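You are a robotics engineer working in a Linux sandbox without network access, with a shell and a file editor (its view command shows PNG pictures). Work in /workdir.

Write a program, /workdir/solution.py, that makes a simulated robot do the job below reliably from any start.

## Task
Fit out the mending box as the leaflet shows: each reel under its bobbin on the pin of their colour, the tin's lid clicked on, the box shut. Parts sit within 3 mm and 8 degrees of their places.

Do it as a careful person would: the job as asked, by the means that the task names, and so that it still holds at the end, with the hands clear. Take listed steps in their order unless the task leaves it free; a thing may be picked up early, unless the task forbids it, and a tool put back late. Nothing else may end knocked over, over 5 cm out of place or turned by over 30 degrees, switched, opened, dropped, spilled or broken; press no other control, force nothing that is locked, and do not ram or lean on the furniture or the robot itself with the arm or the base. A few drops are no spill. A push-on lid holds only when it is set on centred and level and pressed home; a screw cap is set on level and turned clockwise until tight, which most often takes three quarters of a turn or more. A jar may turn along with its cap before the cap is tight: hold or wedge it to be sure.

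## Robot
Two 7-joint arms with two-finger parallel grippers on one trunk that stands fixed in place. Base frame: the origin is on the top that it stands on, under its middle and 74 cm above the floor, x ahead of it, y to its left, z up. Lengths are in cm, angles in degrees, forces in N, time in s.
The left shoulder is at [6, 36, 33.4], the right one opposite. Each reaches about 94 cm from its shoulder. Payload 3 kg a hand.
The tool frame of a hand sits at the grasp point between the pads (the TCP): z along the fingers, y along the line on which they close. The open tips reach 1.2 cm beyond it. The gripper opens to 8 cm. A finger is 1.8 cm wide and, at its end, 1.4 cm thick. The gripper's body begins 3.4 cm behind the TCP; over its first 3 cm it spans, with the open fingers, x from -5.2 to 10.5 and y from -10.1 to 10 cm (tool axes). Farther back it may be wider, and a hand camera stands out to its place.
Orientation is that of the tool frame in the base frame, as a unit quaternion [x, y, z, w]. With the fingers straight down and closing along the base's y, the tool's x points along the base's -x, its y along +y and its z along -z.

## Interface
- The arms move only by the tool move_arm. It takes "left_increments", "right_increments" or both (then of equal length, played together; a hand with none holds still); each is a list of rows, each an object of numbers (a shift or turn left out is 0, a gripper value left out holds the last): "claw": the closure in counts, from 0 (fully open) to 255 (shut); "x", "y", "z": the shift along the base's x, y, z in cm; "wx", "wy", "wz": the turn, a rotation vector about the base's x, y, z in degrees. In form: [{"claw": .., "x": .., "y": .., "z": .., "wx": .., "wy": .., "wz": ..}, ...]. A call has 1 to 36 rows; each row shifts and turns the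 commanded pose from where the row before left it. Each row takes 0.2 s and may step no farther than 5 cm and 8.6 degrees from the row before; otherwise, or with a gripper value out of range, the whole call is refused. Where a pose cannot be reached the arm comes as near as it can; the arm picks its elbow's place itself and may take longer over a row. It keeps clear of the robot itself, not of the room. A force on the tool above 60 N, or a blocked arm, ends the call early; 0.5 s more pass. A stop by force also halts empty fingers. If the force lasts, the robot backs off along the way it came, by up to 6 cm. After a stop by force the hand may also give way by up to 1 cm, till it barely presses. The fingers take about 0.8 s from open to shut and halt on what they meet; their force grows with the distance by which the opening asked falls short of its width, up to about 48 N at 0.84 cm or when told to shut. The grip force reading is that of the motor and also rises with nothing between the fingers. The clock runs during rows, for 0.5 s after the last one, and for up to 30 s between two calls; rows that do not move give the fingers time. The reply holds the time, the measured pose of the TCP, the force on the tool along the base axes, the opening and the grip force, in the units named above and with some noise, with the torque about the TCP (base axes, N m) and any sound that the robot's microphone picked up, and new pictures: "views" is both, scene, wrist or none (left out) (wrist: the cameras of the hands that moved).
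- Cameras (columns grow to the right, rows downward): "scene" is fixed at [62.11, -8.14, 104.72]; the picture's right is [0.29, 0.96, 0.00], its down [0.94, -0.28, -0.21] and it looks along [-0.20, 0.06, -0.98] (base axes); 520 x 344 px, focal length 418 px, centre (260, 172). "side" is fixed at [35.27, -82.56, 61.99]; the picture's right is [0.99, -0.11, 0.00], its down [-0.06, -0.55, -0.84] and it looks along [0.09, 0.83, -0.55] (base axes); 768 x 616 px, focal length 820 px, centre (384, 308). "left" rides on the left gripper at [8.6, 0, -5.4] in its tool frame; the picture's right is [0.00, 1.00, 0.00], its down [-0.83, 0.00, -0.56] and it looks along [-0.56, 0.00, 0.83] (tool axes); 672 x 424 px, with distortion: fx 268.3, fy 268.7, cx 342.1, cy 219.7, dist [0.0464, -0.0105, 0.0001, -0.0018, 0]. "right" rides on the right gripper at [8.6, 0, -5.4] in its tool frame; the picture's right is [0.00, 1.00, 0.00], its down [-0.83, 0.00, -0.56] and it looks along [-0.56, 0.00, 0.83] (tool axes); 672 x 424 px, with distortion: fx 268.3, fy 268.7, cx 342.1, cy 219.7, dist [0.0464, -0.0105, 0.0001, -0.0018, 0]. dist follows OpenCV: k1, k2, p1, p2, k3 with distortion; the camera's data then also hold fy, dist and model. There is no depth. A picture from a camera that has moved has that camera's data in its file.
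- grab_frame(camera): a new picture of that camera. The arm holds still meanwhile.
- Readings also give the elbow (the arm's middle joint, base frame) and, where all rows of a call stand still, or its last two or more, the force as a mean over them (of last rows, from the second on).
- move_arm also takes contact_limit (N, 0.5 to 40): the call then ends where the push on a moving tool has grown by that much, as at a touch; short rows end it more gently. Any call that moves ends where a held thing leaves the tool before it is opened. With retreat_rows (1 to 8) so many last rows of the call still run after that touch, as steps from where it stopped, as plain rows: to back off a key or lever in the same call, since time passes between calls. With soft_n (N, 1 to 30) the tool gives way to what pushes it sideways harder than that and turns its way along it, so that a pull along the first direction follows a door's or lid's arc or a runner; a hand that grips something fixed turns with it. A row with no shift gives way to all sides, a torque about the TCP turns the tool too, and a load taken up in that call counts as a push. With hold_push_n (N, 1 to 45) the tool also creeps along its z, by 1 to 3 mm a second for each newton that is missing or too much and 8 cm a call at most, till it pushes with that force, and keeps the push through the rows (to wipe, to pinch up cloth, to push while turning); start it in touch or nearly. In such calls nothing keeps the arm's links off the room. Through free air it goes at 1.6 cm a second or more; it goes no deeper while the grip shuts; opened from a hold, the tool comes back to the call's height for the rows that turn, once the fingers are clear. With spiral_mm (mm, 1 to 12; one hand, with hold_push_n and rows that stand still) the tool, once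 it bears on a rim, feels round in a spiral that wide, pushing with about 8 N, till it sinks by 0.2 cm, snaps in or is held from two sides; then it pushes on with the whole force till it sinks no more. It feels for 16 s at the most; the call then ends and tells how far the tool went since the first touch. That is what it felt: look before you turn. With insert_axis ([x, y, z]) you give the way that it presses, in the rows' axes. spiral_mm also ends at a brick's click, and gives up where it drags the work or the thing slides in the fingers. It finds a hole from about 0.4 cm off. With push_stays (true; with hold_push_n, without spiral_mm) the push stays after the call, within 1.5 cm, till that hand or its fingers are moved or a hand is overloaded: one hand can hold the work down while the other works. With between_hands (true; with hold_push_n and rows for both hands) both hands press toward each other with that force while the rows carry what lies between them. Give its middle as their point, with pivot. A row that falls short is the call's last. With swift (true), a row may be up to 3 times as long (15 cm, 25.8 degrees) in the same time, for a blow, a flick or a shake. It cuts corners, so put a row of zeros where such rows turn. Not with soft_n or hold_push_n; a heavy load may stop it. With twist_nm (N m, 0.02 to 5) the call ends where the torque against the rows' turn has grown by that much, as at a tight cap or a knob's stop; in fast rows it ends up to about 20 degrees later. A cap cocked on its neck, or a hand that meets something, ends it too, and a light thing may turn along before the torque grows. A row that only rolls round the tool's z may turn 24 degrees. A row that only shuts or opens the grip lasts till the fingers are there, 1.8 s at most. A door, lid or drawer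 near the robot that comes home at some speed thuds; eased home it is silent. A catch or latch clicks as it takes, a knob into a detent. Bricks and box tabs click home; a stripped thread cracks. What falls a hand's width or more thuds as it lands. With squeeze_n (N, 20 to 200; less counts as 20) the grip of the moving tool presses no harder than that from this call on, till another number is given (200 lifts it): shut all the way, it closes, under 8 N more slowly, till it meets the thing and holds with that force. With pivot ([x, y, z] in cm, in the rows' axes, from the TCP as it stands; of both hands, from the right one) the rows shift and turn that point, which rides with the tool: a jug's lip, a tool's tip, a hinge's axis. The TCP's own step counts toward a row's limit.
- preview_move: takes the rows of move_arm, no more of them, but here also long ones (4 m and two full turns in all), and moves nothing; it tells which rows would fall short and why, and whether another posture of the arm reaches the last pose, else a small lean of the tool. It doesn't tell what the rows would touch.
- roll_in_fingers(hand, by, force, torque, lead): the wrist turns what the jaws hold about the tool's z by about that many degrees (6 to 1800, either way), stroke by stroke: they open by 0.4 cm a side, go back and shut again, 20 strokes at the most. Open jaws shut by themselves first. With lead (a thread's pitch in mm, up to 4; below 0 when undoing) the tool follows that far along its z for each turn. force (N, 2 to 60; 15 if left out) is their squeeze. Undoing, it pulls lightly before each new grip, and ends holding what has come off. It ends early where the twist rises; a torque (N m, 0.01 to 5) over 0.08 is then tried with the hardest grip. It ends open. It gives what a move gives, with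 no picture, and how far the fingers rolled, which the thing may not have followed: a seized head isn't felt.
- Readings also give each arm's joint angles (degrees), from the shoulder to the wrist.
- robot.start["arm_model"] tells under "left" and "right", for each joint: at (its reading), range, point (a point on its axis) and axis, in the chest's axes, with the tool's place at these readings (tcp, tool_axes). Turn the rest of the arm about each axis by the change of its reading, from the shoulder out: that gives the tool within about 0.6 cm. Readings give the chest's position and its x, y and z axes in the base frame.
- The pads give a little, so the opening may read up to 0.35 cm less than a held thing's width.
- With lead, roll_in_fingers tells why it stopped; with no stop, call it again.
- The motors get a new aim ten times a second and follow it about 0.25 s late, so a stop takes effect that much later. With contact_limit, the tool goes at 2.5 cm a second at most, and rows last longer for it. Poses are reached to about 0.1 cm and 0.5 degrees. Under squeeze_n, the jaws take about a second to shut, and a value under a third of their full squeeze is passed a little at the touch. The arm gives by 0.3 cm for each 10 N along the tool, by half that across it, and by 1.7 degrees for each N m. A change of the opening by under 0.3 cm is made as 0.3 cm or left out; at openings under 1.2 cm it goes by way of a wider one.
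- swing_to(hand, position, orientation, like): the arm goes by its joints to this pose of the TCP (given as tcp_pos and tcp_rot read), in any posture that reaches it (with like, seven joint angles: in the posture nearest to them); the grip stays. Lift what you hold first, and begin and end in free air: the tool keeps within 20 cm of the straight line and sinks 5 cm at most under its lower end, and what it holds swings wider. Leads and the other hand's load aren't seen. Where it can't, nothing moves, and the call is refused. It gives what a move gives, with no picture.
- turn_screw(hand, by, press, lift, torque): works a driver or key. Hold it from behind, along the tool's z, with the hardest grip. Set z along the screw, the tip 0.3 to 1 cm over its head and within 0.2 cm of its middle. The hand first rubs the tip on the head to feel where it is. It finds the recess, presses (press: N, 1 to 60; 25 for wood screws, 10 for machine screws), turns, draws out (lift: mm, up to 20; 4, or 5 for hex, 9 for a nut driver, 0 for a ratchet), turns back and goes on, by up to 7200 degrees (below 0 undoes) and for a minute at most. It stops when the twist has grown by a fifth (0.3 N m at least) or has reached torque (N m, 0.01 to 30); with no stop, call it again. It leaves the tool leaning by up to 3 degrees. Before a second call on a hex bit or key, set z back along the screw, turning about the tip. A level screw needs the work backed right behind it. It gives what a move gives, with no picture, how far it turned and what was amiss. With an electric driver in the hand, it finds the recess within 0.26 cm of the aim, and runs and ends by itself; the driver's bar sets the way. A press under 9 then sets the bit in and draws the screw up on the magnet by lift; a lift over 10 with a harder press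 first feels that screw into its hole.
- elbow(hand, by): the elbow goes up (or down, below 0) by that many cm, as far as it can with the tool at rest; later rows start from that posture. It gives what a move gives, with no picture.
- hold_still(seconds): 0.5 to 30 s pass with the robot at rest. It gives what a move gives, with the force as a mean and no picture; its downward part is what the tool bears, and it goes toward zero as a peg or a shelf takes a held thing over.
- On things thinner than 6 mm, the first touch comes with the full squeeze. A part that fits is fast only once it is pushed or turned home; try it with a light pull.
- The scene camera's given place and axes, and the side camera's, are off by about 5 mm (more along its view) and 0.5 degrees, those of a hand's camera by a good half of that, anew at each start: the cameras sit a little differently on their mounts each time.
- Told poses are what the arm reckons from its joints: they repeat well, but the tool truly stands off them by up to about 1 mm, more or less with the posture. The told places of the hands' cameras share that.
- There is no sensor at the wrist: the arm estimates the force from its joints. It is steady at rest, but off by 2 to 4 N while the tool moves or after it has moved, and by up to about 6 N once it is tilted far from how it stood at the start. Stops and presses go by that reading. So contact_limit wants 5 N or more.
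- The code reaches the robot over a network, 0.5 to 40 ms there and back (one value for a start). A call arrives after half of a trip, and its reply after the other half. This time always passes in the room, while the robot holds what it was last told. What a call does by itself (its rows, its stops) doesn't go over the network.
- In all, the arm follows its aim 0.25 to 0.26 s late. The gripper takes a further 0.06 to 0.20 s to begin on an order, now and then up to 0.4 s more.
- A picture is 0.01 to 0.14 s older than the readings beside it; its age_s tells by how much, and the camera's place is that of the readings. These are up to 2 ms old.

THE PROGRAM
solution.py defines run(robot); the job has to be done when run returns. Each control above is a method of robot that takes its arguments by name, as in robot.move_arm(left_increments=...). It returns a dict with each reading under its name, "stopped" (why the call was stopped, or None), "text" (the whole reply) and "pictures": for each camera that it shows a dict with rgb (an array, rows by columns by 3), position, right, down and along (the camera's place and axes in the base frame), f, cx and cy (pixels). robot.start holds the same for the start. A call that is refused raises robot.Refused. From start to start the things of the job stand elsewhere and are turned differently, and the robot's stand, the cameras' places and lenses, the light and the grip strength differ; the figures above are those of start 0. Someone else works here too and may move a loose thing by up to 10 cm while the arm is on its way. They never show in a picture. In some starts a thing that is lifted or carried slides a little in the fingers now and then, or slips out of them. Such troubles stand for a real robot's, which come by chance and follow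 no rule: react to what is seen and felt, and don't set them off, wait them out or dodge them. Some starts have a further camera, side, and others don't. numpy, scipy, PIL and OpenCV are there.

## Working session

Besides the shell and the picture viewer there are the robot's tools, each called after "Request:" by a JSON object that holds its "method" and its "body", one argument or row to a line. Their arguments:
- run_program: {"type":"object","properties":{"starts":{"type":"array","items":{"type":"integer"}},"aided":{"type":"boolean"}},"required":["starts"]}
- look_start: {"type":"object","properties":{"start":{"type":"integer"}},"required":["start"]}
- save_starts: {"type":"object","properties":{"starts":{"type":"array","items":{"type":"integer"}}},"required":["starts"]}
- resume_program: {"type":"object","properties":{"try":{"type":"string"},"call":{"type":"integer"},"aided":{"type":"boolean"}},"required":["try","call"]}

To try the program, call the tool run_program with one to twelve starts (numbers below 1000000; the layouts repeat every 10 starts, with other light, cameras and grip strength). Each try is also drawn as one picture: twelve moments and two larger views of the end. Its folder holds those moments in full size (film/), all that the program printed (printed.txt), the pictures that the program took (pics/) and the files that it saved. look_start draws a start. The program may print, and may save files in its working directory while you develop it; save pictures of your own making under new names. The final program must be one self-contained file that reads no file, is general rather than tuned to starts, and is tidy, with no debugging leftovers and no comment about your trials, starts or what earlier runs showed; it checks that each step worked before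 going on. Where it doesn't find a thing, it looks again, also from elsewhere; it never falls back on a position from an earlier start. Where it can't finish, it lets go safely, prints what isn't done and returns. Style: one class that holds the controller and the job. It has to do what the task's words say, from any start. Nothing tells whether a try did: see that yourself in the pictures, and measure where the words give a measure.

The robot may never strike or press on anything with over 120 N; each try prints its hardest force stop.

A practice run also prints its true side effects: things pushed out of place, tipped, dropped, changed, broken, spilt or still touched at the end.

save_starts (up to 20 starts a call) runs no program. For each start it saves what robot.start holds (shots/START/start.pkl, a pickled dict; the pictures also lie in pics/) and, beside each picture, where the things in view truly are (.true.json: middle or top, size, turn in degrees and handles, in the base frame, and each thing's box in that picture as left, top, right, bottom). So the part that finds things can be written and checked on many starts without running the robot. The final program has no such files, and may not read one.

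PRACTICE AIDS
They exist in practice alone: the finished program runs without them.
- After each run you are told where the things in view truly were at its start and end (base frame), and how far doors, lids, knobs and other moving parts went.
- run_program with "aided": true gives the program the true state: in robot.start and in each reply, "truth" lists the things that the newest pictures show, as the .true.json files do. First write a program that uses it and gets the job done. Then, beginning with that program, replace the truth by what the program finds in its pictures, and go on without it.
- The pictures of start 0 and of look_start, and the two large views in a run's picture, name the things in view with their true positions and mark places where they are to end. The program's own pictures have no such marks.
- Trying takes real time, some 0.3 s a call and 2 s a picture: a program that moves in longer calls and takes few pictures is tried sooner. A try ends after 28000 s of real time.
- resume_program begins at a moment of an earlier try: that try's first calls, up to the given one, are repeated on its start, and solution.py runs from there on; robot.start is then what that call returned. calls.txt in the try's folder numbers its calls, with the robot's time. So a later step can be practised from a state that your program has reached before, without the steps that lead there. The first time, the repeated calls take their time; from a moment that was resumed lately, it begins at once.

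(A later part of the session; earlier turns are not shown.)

View /workdir/dev/b.png

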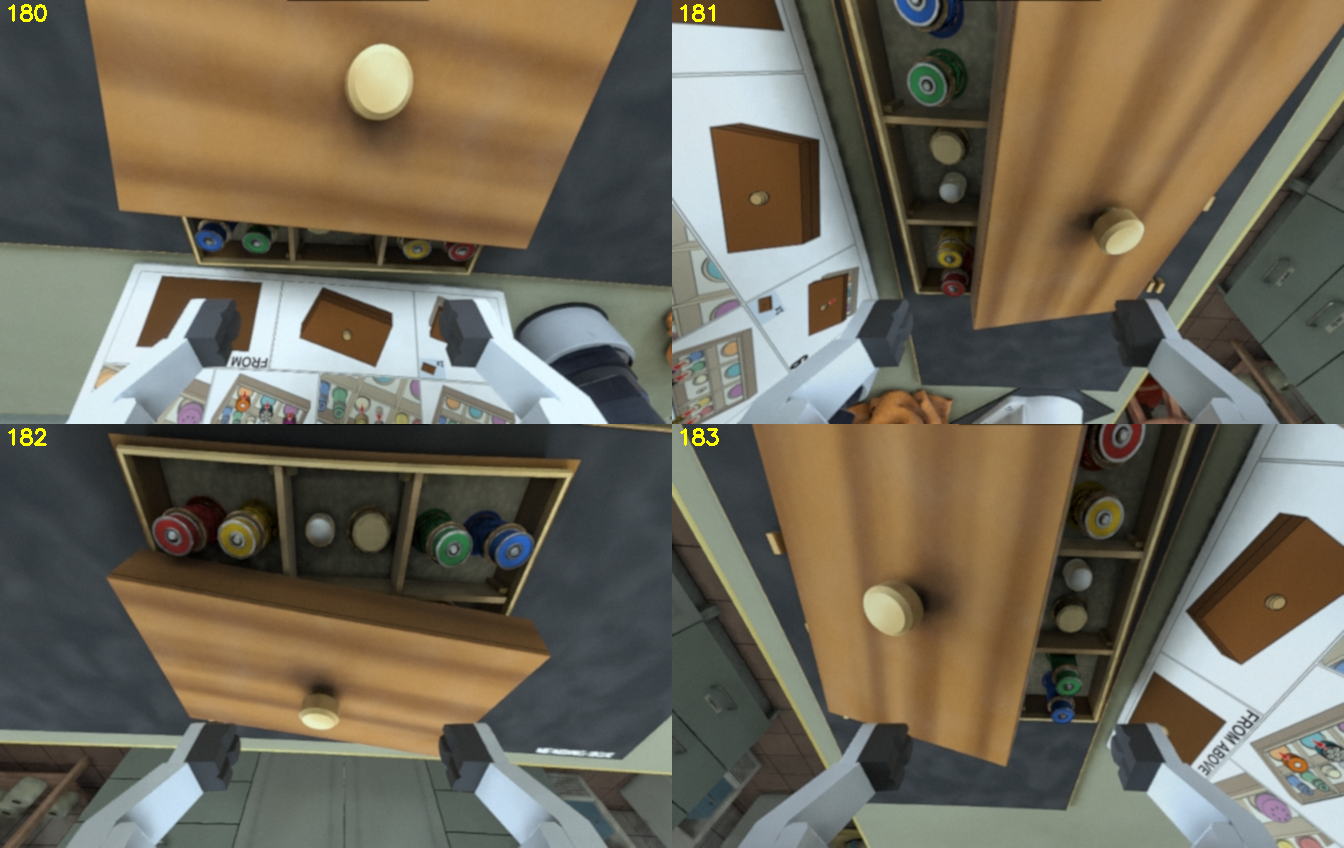

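```bash
cd /workdir && ls && wc -l src/*.py && cat src/c_vision.py
```

```text
data
dev
old
pics
runs
shots
solution.py
src
start0
  145 src/a_geometry.py
  295 src/b_shapes.py
  445 src/c_vision.py
  950 src/d_job.py
 1835 total
# ------------------------------------------------------------------ vision

def camera_pose(picture):
    left, _, right = np.linalg.svd(np.array([picture[k] for k in ("right", "down", "along")], float).T)
    pose = frame(*picture["position"])
    pose[:3, :3] = left @ right
    return pose


def make_view(picture, pose, blocks=(), gains=1):
    """A picture with its camera, its colour names, its edge directions and what stands before it."""
    image = np.asarray(picture["rgb"], np.float32)
    smooth = cv2.GaussianBlur(image, (0, 0), 0.7)
    hue, saturation, value = cv2.split(cv2.cvtColor(np.float32(gains * smooth / 255), cv2.COLOR_RGB2HSV))
    names = np.zeros(hue.shape, np.int32)
    ground, tint = (cv2.medianBlur(np.uint8(255 * plane.clip(0, 1)), 101) / 255 for plane in (value, saturation))
    distinct = (abs(value - ground) > 0.04 + 0.2 * ground) | (saturation < tint - 0.15)
    for name, (h0, h1, s0, s1, darkest) in COLOURS.items():
        lit = distinct if darkest is None else value >= darkest
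        names += BIT[name] * (((hue - h0) % 360 <= h1 - h0) & (saturation >= s0) & (saturation <= s1) & lit)
    gx, gy = cv2.Scharr(smooth, -1, 1, 0) / 32, cv2.Scharr(smooth, -1, 0, 1) / 32
    xx, xy, yy = (gx * gx).sum(2), (gx * gy).sum(2), (gy * gy).sum(2)
    grain = max(9.0, 6 * float(np.percentile(xx + yy, 30)))
    level = cv2.dilate(xx + yy, np.ones((3, 3), np.uint8)) + grain
    return Record(image=image, names=names, lines={0: np.dstack([xx - yy, 2 * xy]) / level[..., None]},
                  grain=np.sqrt(grain), pose=pose, blocks=list(blocks), depth=np.full((1, 1), np.inf),
                  focal=np.array([picture["f"], picture.get("fy", picture["f"])], float),
                  centre=np.array([picture["cx"], picture["cy"]], float),
                  dist=np.array(picture.get("dist", np.zeros(5)), float))


def project(view, points, pose=None):
    pose = view.pose if pose is None else pose
    local = (points - pose[:3, 3]) @ pose[:3, :3]
    depth = np.maximum(local[..., 2], 0.05)
    x, y = np.clip(local[..., 0] / depth, -3, 3), np.clip(local[..., 1] / depth, -3, 3)
    k1, k2, p1, p2, k3 = view.dist
    r2 = np.minimum(x * x + y * y, 4)
    gain = 1 + r2 * (k1 + r2 * (k2 + r2 * k3))
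    bent = [x * gain + 2 * p1 * x * y + p2 * (r2 + 2 * x * x), y * gain + p1 * (r2 + 2 * y * y) + 2 * p2 * x * y]
    return np.stack(bent, -1) * view.focal + view.centre


def rays(view, pixels):
    lens = np.array([[view.focal[0], 0, view.centre[0]], [0, view.focal[1], view.centre[1]], [0, 0, 1]])
    flat = cv2.undistortPoints(np.array(pixels, float).reshape(-1, 1, 2), lens, view.dist)[:, 0]
    return unit(np.c_[flat, np.ones(len(flat))]) @ view.pose[:3, :3].T


def on_level(view, pixels, z):
    """Where the pixels' rays meet the level z."""
    ways = rays(view, pixels)
    return view.pose[:3, 3] + ways * (z - view.pose[2, 3]) / np.minimum(ways[:, 2:], -1e-3)


def with_depth(view, blocks):
    """The view with, for every third pixel, the distance to the first of the blocks."""
    rows, columns = (np.arange(0, size, 3) for size in view.names.shape)
    eye = view.pose[:3, 3]
    depth = 100 * free_way(eye, eye + 100 * rays(view, grid(rows, columns)[:, ::-1]), view.blocks + blocks, 0)
    return changed(view, depth=depth.reshape(len(rows), -1))


def in_picture(view, pixels, rim=4):
    rows, columns = view.names.shape
    return np.all((pixels > rim) & (pixels < [columns - 1 - rim, rows - 1 - rim]), axis=-1)


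def pixel_values(image, pixels):
    whole = np.rint(pixels).astype(int)
    return image[whole[..., 1].clip(0, image.shape[0] - 1), whole[..., 0].clip(0, image.shape[1] - 1)]


def in_sight(view, shape, pose, points, blocks):
    """Which of a shape's own points are in the picture with nothing before them."""
    eye, world = view.pose[:3, 3], carry(pose, points)
    free = (free_way(carry(inverse(pose), eye), points, shape.blocks, -0.09),
            free_way(eye, world, view.blocks, -0.1), free_way(eye, world, blocks, 0.03))
    return in_picture(view, project(view, world)) & (np.min(free, axis=0) == 1)


def outline(view, shape, pose, blocks=()):
    """The edge rows of a shape that the view shows."""
    rows = shape.edges
    sight = unit(carry(inverse(pose), view.pose[:3, 3]) - rows[:, :3])
    one, other = (sight * rows[:, 6:9]).sum(1) > 0, (sight * rows[:, 9:12]).sum(1) > 0
    rows = rows[np.where(rows[:, 12] > 0, one | other, one ^ other) & (abs((sight * rows[:, 3:6]).sum(1)) < 0.97)]
    return rows[in_sight(view, shape, pose, rows[:, :3], blocks)]


def dim_edges_of(view, known):
    """The view with the edges of the known things, given as shapes and poses, counting for less."""
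    weights = np.ones(view.names.shape, np.float32)
    for shape, pose in known:
        rows = outline(view, shape, pose)
        ends = project(view, carry(pose, rows[:, None, :3] + [[-0.3], [0.3]] * rows[:, None, 3:6]))
        cv2.polylines(weights, list(np.int32(ends.round())), False, 0.45, 4)
    return changed(view, lines={0: view.lines[0] * weights[..., None]})


def carry_all(poses, points):
    return points @ poses[:, :3, :3].transpose(0, 2, 1) + poses[:, None, :3, 3]


def edge_pixels(view, rows, poses):
    """The pixels of edge rows under each of the poses, and the edges' directions there."""
    pixels = project(view, carry_all(poses, rows[:, :3]))
    return pixels, unit(project(view, carry_all(poses, rows[:, :3] + 0.01 * rows[:, 3:6])) - pixels)


def agreement(view, pixels, way, blur):
    """From -1 to 1, how clearly the picture has an edge along `way` at each pixel."""
    if blur not in view.lines:
        view.lines[blur] = cv2.GaussianBlur(view.lines[0], (0, 0), blur)
    lines = pixel_values(view.lines[blur], pixels) * in_picture(view, pixels, 1)[..., None]
    return lines[..., 0] * (way[..., 1] ** 2 - way[..., 0] ** 2) - lines[..., 1] * 2 * way[..., 0] * way[..., 1]


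def edge_scores(view, rows, poses, blur=0):
    """For each pose, how well the rows lie on the picture's edges; all directions count alike."""
    if len(rows) == 0:
        return np.zeros(len(poses))
    parallel = (abs(rows[:, 3:6] @ rows[:, 3:6].T) > 0.9).sum(1)
    return np.average(agreement(view, *edge_pixels(view, rows, poses), blur), axis=1, weights=1 / (parallel + 10))


def colour_scores(views, patches, poses):
    """For each pose, the share of the patches in sight that show their colour."""
    points = carry_all(poses, patches[:, :3])
    normals = patches[:, 3:6] @ poses[:, :3, :3].transpose(0, 2, 1)
    telling = (patches[:, 6] != BIT["steel"]) | (normals[..., 2] > 0.6)
    right = seen = turned_to = 0
    for view in views:
        pixels, sight = project(view, points), view.pose[:3, 3] - points
        distance = np.linalg.norm(sight, axis=2)
        facing = np.clip((sight * normals).sum(2) / distance - 0.05, 0, 0.4) * telling
        weight = facing * in_picture(view, pixels, 0) * (distance < pixel_values(view.depth, pixels / 3))
        right += (weight * (pixel_values(view.names, pixels) & patches[:, 6].astype(int) > 0)).sum(1)
        seen, turned_to = seen + weight.sum(1), turned_to + facing.sum(1)
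    return right / np.maximum(seen, 0.6 / np.sqrt(len(views)) * turned_to + 1e-6)


def trace(view, rows, pose, reach):
    """For each edge row the picture's edge within `reach` pixels: model points, pixels and normals."""
    if len(rows) == 0:
        return Record(points=np.zeros((0, 3)), pixels=np.zeros((0, 2)), normals=np.zeros((0, 2)))
    pixels, way = (part[0] for part in edge_pixels(view, rows, pose[None]))
    normals = way[:, ::-1] * [-1, 1]
    steps = span(reach + 1, 0.25)
    profile = 0
    for aside in (-1, 0, 1):
        at = np.float32((pixels + aside * way)[:, None] + steps[:, None] * normals[:, None])
        profile += cv2.remap(view.image, at[..., 0], at[..., 1], cv2.INTER_CUBIC, borderMode=cv2.BORDER_REPLICATE) / 3
    slope, steps = np.linalg.norm(profile[:, 6:] - profile[:, :-6], axis=2), steps[4:-4]
    before, here, after = slope[:, :-2], slope[:, 1:-1], slope[:, 2:]
    merit = np.sqrt(here) * np.exp(-(steps / reach) ** 2) * (here >= before) * (here > after) * (here > 2 * view.grain)
    best = np.arange(len(rows)), merit.argmax(1)
    offset = steps[best[1]] + 0.125 * (before - after)[best] / np.minimum((before - 2 * here + after)[best], -1e-6)
    found = merit[best] > 0
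    return Record(points=rows[found, :3], pixels=(pixels + offset[:, None] * normals)[found], normals=normals[found])


def misses(view, traced, pose, camera=None):
    return ((project(view, carry(pose, traced.points), camera) - traced.pixels) * traced.normals).sum(1)


def fit(views, shape, pose, slack, blocks=(), axes=np.eye(3), reaches=(3, 2, 1.5)):
    """Draw a shape's outline onto the pictures' edges.

    `slack` tells how far the pose is expected to shift along, and turn about, the given axes.
    """
    basis = np.kron(np.eye(2), axes) * slack
    basis = basis[:, np.asarray(slack) > 0]
    change = np.zeros(basis.shape[1])

    def posed(values):
        return nudged(pose, basis @ values, shape.middle)

    def errors(values, traces):
        trial = posed(values)
        return np.concatenate([misses(view, traced, trial) for view, traced in zip(views, traces)])

    for reach in reaches:
        now = posed(change)
        traces = [trace(view, outline(view, shape, now, blocks), now, reach) for view in views]
        for _ in range(3):
            error = errors(change, traces)
            slopes = np.array([errors(change + d, traces) - error for d in 1e-3 * np.eye(len(change))]) / 1e-3
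            weighted = slopes / (1 + (4 * error / reach) ** 2)
            change = change - np.linalg.solve(weighted @ slopes.T + np.eye(len(change)), weighted @ error + change)
    return posed(change)


def judge(views, shape, pose, blocks=()):
    """A sighting: the pose, and from 0 to 1 how well its edges and colours agree with the pictures."""
    marks, weights, seen = [], [], 0
    for view in views:
        rows = outline(view, shape, pose, blocks)
        patches = shape.patches[in_sight(view, shape, pose, shape.patches[:, :3], blocks)]
        marks.append([edge_scores(view, rows, pose[None])[0], colour_scores([view], patches, pose[None])[0]])
        weights.append((len(rows) / np.linalg.norm(view.pose[:3, 3] - pose[:3, 3])) ** 2 + 1e-9)
        seen += len(rows)
    edges, colours = np.average(marks, axis=0, weights=weights) * [min(1, seen / 20), 1]
    return Record(pose=pose, edges=edges, colours=colours, score=max(edges, 0) * colours, seen=seen)


def clearest(*sightings):
    return max(sightings, key=lambda sighting: sighting.edges)


def best_of(views, shape, pose, poses, blur, blocks=()):
    """Of some poses near a given one, the one that fits the edges best."""
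    scores = 0
    for view in views:
        rows = outline(view, shape, pose, blocks)
        scores += len(rows) * edge_scores(view, rows[::1 + len(rows) // 150], poses, blur)
    return poses[scores.argmax()]


def home_in(view, shape, pose, blocks=(), height=0.1):
    """Refine the rough pose of a thing at rest whose height is known to within `height`."""
    middle = carry(pose, shape.middle)
    sight = middle - view.pose[:3, 3]
    pixel = np.linalg.norm(sight) / view.focal[0]
    turns = bool(shape.symmetry) or abs(pose[2, 2]) < 0.99
    degree = np.degrees(1 / shape.half.max())
    stages = [(max(0.6, 3 * pixel), 2 * pixel, 2), (2 * pixel, 0.7 * pixel, 0.7)]
    if shape.half[1] > 5:
        stages.insert(0, (2.5, 4 * pixel, 3))
    for reach, step, blur in stages:
        yaws = span(reach * degree, step * degree) if turns else [0]
        steps = grid(span(reach, step), span(reach, step), [0], [0], [0], yaws)
        pose = best_of([view], shape, pose, nudged_all(pose, steps, shape.middle), blur, blocks)
        if height > 0.15:
            steps = np.outer(span(height, 0.1), np.r_[sight / sight[2], 0, 0, 0])
            pose = best_of([view], shape, pose, nudged_all(pose, steps, shape.middle), blur, blocks)
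    return judge([view], shape, fit([view], shape, pose, (1, 1, height / 3, 0, 0, 10 * turns), blocks), blocks)


def search(view, shape, rests, near, radius, blocks=(), height=0.1, count=4):
    """Sightings of a shape within `radius` of `near`, best first.

    `rests` are the poses, on the vertical through the origin, in which it may lie.
    """
    pixels = np.argwhere(view.names[::2, ::2] & shape.key)[:, ::-1] * 2
    if len(pixels) == 0:
        return []
    poses, scores, seeds = [], [], {}
    for rest in rests:
        anchor = carry(rest, shape.anchor)
        level = round(anchor[2], 1)
        if level not in seeds:
            seeds[level] = seed_places(on_level(view, pixels, level)[:, :2], near[:2], radius + np.hypot(*anchor[:2]),
                                       0 if shape.symmetry else shape.half[0])
        trials = np.tile(rest, (len(seeds[level]), 1, 1))
        trials[:, :2, 3] += seeds[level] - anchor[:2]
        if len(trials):
            trials = trials[colour_scores([view], shape.patches[::5], trials) > 0.4]
        if len(trials):
            edges, spills = rim_scores(view, shape, trials)
            poses.append(trials)
            scores.append(colour_scores([view], shape.patches, trials) + 1.5 * edges - 0.3 * spills)
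    if not poses:
        return []
    poses, scores = np.vstack(poses), np.concatenate(scores)
    middles = carry_all(poses, shape.middle[None])[:, 0]
    leaders, sightings = np.argsort(-scores)[:3000], []
    poses, middles, scores = poses[leaders], middles[leaders], scores[leaders] - overlaps(shape, poses[leaders], blocks)
    while len(sightings) < count and scores.max() > 0.2:
        best = scores.argmax()
        sightings.append(home_in(view, shape, poses[best], blocks, height))
        scores[np.linalg.norm(middles - middles[best], axis=1) < 1.0] = 0
    return sorted(sightings, key=lambda sighting: -sighting.score)


def identify(views, shape, rests, near, radius, blocks):
    """The sightings from each view, checked against all the views and clear of the blocks, best first."""
    sightings = []
    for view in views:
        for sighting in search(view, shape, rests, near, radius, blocks, count=6):
            if sighting.score > 0.2:
                pose = fit(views, shape, sighting.pose, (1, 1, 0.03, 0, 0, 5 * bool(shape.symmetry)), blocks)
                gaps = distance_to(carry(pose, shape.edges[:, :3]), blocks)
                if gaps.min() > -0.25 and np.median(gaps) > 0.15:
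                    sightings.append(judge(views, shape, pose, blocks))
    return sorted(sightings, key=lambda sighting: -sighting.score)


def scatter(shape, poses, spread, dice):
    """The poses, each shifted and turned at random so that the shape's rim moves by about `spread`."""
    levers = np.sqrt((shape.half ** 2).sum() - shape.half ** 2)
    steps = dice.normal(0, spread, (len(poses), 6)) * dice.random((len(poses), 1))
    turns = np.degrees(steps[:, 3:] / levers) * [1, 1, bool(shape.symmetry)]
    return nudged_all(poses, np.c_[steps[:, :3], (poses[:, :3, :3] @ turns[..., None])[..., 0]], shape.middle)


def polish(views, shape, pose, blocks, spread=0.4):
    """Refine, in all six ways, a pose that may be off by about `spread`."""
    dice = np.random.default_rng(0)
    blocks = [block for block in blocks if distance_to(pose[:3, 3], [block]) < shape.half.max() + 7]
    for reach in np.geomspace(spread, 0.12, int(3 + 7 * spread)):
        poses = scatter(shape, np.tile(pose, (250, 1, 1)), reach, dice)
        pose = best_of(views, shape, pose, poses, min(round(0.5 + 4 * reach, 1), 4), blocks)
    if shape.symmetry:
        pose = best_of(views, shape, pose, pose @ [frame(x) for x in span(2, 0.05)], 0.7, blocks)
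    return judge(views, shape, fit(views, shape, pose, (0.3, 0.3, 0.3, 8, 8, 8), blocks), blocks)


def overlaps(shape, poses, blocks):
    """For each pose, how deep the shape lies in the blocks."""
    points = shape.edges[::1 + len(shape.edges) // 16, :3]
    core = shape.half.min() - distance_to(carry_all(poses, shape.middle[None]), blocks)
    return np.c_[-distance_to(carry_all(poses, points), blocks), core - 0.5].max(1).clip(0)


def drops(shape, poses, blocks, count):
    """For each pose, how far one side of the shape is from anything that it could rest on."""
    points = carry_all(poses, shape.edges[::1 + len(shape.edges) // count, :3])
    sides = (points - carry_all(poses, shape.middle[None])) @ radials(6).T > -0.6
    return np.where(sides, distance_to(points, blocks)[..., None], 9).min(1).max(1).clip(0, 3)


def unpropped(shape, pose, blocks):
    """Whether a round shape stands aslant with nothing to lean on."""
    points = carry(pose, shape.edges[:, :3])
    props = [block for block in blocks if top_of(block) > points[:, 2].min() + 0.2]
    return not shape.symmetry and abs(wrap(tilt_of(pose), 90)) > 12 and distance_to(points, props).min() > 0.25


def colour_seeds(views, shape, near, turns, top):
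    """Poses in the given turns, drawn at random where the views show the shape's key colour below the height `top`."""
    dice = np.random.default_rng(0)
    places, votes = near + grid(span(20, 0.5), span(20, 0.5), np.arange(0, top, 0.5)), 0
    for view in views:
        pixels, key = project(view, places), np.float32(view.names & shape.key > 0)
        clear = np.linalg.norm(places - view.pose[:3, 3], axis=1) < pixel_values(view.depth, pixels / 3)
        patchy = key * (2.2 - cv2.blur(key, (int(45 * shape.half[0]),) * 2)) - 0.6
        votes += pixel_values(patchy, pixels) * clear * in_picture(view, pixels)
    odds = (votes - 1).clip(0, 2) ** 2 + 1e-9
    poses = dice.choice(turns, 60000)
    poses[:, :3, 3] = dice.choice(places, len(poses), p=odds / odds.sum()) - poses[:, :3, :3] @ shape.anchor
    poses[:, :3, 3] += dice.uniform(-0.3, 0.3, (len(poses), 3))
    return poses


def straight_edges(views, level, blocks):
    """Straight edges above a level and outside the blocks, as pairs of ends, those that the views agree on first."""
    heights, found = level + grid(*[np.arange(0.2, 7.5, 0.15)] * 2), []
    for view in views:
        segments = cv2.createLineSegmentDetector(cv2.LSD_REFINE_NONE).detect(np.uint8(view.image[..., 1]))[0]
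        for ends in segments.reshape(-1, 2, 2):
            way, ways = ends[1] - ends[0], rays(view, ends)
            if np.hypot(*way) < 40 or ways[:, 2].max() > -0.4:
                continue
            if agreement(view, np.linspace(*ends, 12), unit(way), 0).mean() < 0.45:
                continue
            tips = view.pose[:3, 3] + ways * (heights - view.pose[2, 3])[..., None] / ways[:, 2:]
            points, scores = np.linspace(tips[:, 0], tips[:, 1], 10, axis=1), 0
            for other in views:
                pixels = project(other, points)
                scores += agreement(other, pixels, unit(pixels[:, -1:] - pixels[:, :1]), 0.7).mean(1).clip(0)
            best = points[scores.argmax()]
            if np.median(distance_to(best, blocks)) > 0.2:
                found.append((scores.max() * min(np.linalg.norm(best[-1] - best[0]), 8) ** 0.3, best[[0, -1]]))
    return [ends for _, ends in sorted(found, key=lambda each: -each[0])]


def edge_seeds(shape, edges):
    """Poses of a board that put one of its long edges on one of the given edges."""
    poses = [np.zeros((0, 4, 4))]
    for a, b in edges:
        x, y, z = b - a
        line = frame(*(a + b) / 2, np.degrees(np.arctan2(y, x)), (0, -np.degrees(np.arctan2(z, np.hypot(x, y))), 0))
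        play = max(shape.half[0] - np.linalg.norm(b - a) / 2, 0) + 0.5
        rolls = np.array([line @ frame(lean=(roll, 0, 0)) for roll in range(0, 360, 12)])
        slides = np.array([frame(*at) for at in grid(span(play, 0.5), [-0.2, 0.2], [-shape.height, 0])])
        poses.append((rolls[:, None] @ slides).reshape(-1, 4, 4))
    return np.vstack(poses)


def hunt(views, shape, poses, spread, blocks, solids, count=24):
    """Sightings from seed poses that are off by about `spread`: bred by colour and silhouette, judged by edges."""
    if len(poses) == 0:
        return []
    dice, blur = np.random.default_rng(0), max(round(2.8 * spread), 1.5)
    size = np.sqrt(shape.half.max())
    poses = poses[np.argsort(-colour_scores(views, shape.patches[::5], poses))[:12000]]
    for kept, share in ((300, 1), (150, 0.8), (60, 0.65), (40, 0.5), (count, 0)):
        edges, spills = np.mean([rim_scores(view, shape, poses, blur) for view in views], axis=0)
        scores = colour_scores(views, shape.patches, poses) + max(blur, 2) * edges - 0.4 * spills
        scores -= 0.5 * overlaps(shape, poses, solids) + 0.2 * (drops(shape, poses, blocks, 30) - 0.8).clip(0)
        marks = np.c_[carry_all(poses, shape.middle[None])[:, 0] / size, 1.5 * poses[:, :3, 2],
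                      size * poses[:, :3, 0] * bool(shape.symmetry)]
        leaders = []
        for _ in range(kept):
            leaders.append(scores.argmax())
            apart = marks - marks[leaders[-1]]
            scores -= (np.linalg.norm(apart, axis=1) < 1) + 0.03 * (np.linalg.norm(apart[:, :3], axis=1) < 1.5)
        poses = poses[leaders]
        if share:
            poses = np.vstack([poses, scatter(shape, np.repeat(poses, 4000 // kept, axis=0), share * spread, dice)])
    return [polish(views, shape, pose, blocks, 0.6 * spread) for pose in poses]


def likeliest(sightings, shape, blocks, solids, detail=0.0):
    """The best of some sightings, marked down if little shows of it, if it lies in the solids, or if it floats.

    `detail` is how much it counts that a sighting accounts for more edges than another.
    """
    poses = np.array([sighting.pose for sighting in sightings])
    marks = (1.5 - 2 * overlaps(shape, poses, solids)).clip(0, 1)
    marks *= (1.25 - drops(shape, poses, blocks, 400) / (2 if shape.symmetry else 1)).clip(0.5, 1)
    marks *= [0.7 if unpropped(shape, pose, blocks) else 1 for pose in poses]
    marked = [changed(s, score=s.score * min(1, s.seen / 200) ** 0.5 * mark) for s, mark in zip(sightings, marks)]
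    return max(marked, key=lambda sighting: sighting.score * sighting.seen ** detail)


def seed_places(points, near, radius, grow, step=0.35):
    """The nodes of a grid within `radius` of `near` that lie within `grow` of any of the points."""
    half = int((radius + grow) / step) + 1
    cells = np.rint((points - near) / step).astype(int)
    cells = cells[np.abs(cells).max(1) <= half] + half
    marks = np.zeros((2 * half + 1,) * 2, np.uint8)
    marks[cells[:, 0], cells[:, 1]] = 1
    marks = cv2.dilate(marks, cv2.getStructuringElement(cv2.MORPH_ELLIPSE, (2 * int(grow / step) + 3,) * 2))
    offsets = (np.argwhere(marks) - half) * step
    return near + offsets[np.linalg.norm(offsets, axis=1) <= radius]


def rim_scores(view, shape, poses, blur=2):
    """For each pose, how well its silhouette lies on edges, and how much key colour spills beyond it."""
    creases = shape.edges[shape.edges[:, 5] == 0, :3]
    pixels = project(view, carry_all(poses, creases[::1 + len(creases) // 90]))
    ways = radials(16)[:, :2]
    rim = np.take_along_axis(pixels, (pixels @ ways.T).argmax(1)[..., None], axis=1)
    distance = np.linalg.norm(carry_all(poses, shape.middle[None]) - view.pose[:3, 3], axis=2)
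    beyond = pixel_values(view.names, rim + 0.55 * view.focal[0] / distance[..., None] * ways)
    chords = np.roll(rim, 1, axis=1) - rim
    on_rim = rim + np.multiply.outer([0.2, 0.5, 0.8], chords)
    clear = distance < pixel_values(view.depth, on_rim / 3) + shape.half[0] / 3
    edges = agreement(view, on_rim, unit(chords), blur) * clear
    return (np.average(edges.mean(0), axis=1, weights=np.linalg.norm(chords, axis=2) + 1e-6),
            (beyond & shape.key > 0).mean(1))
```

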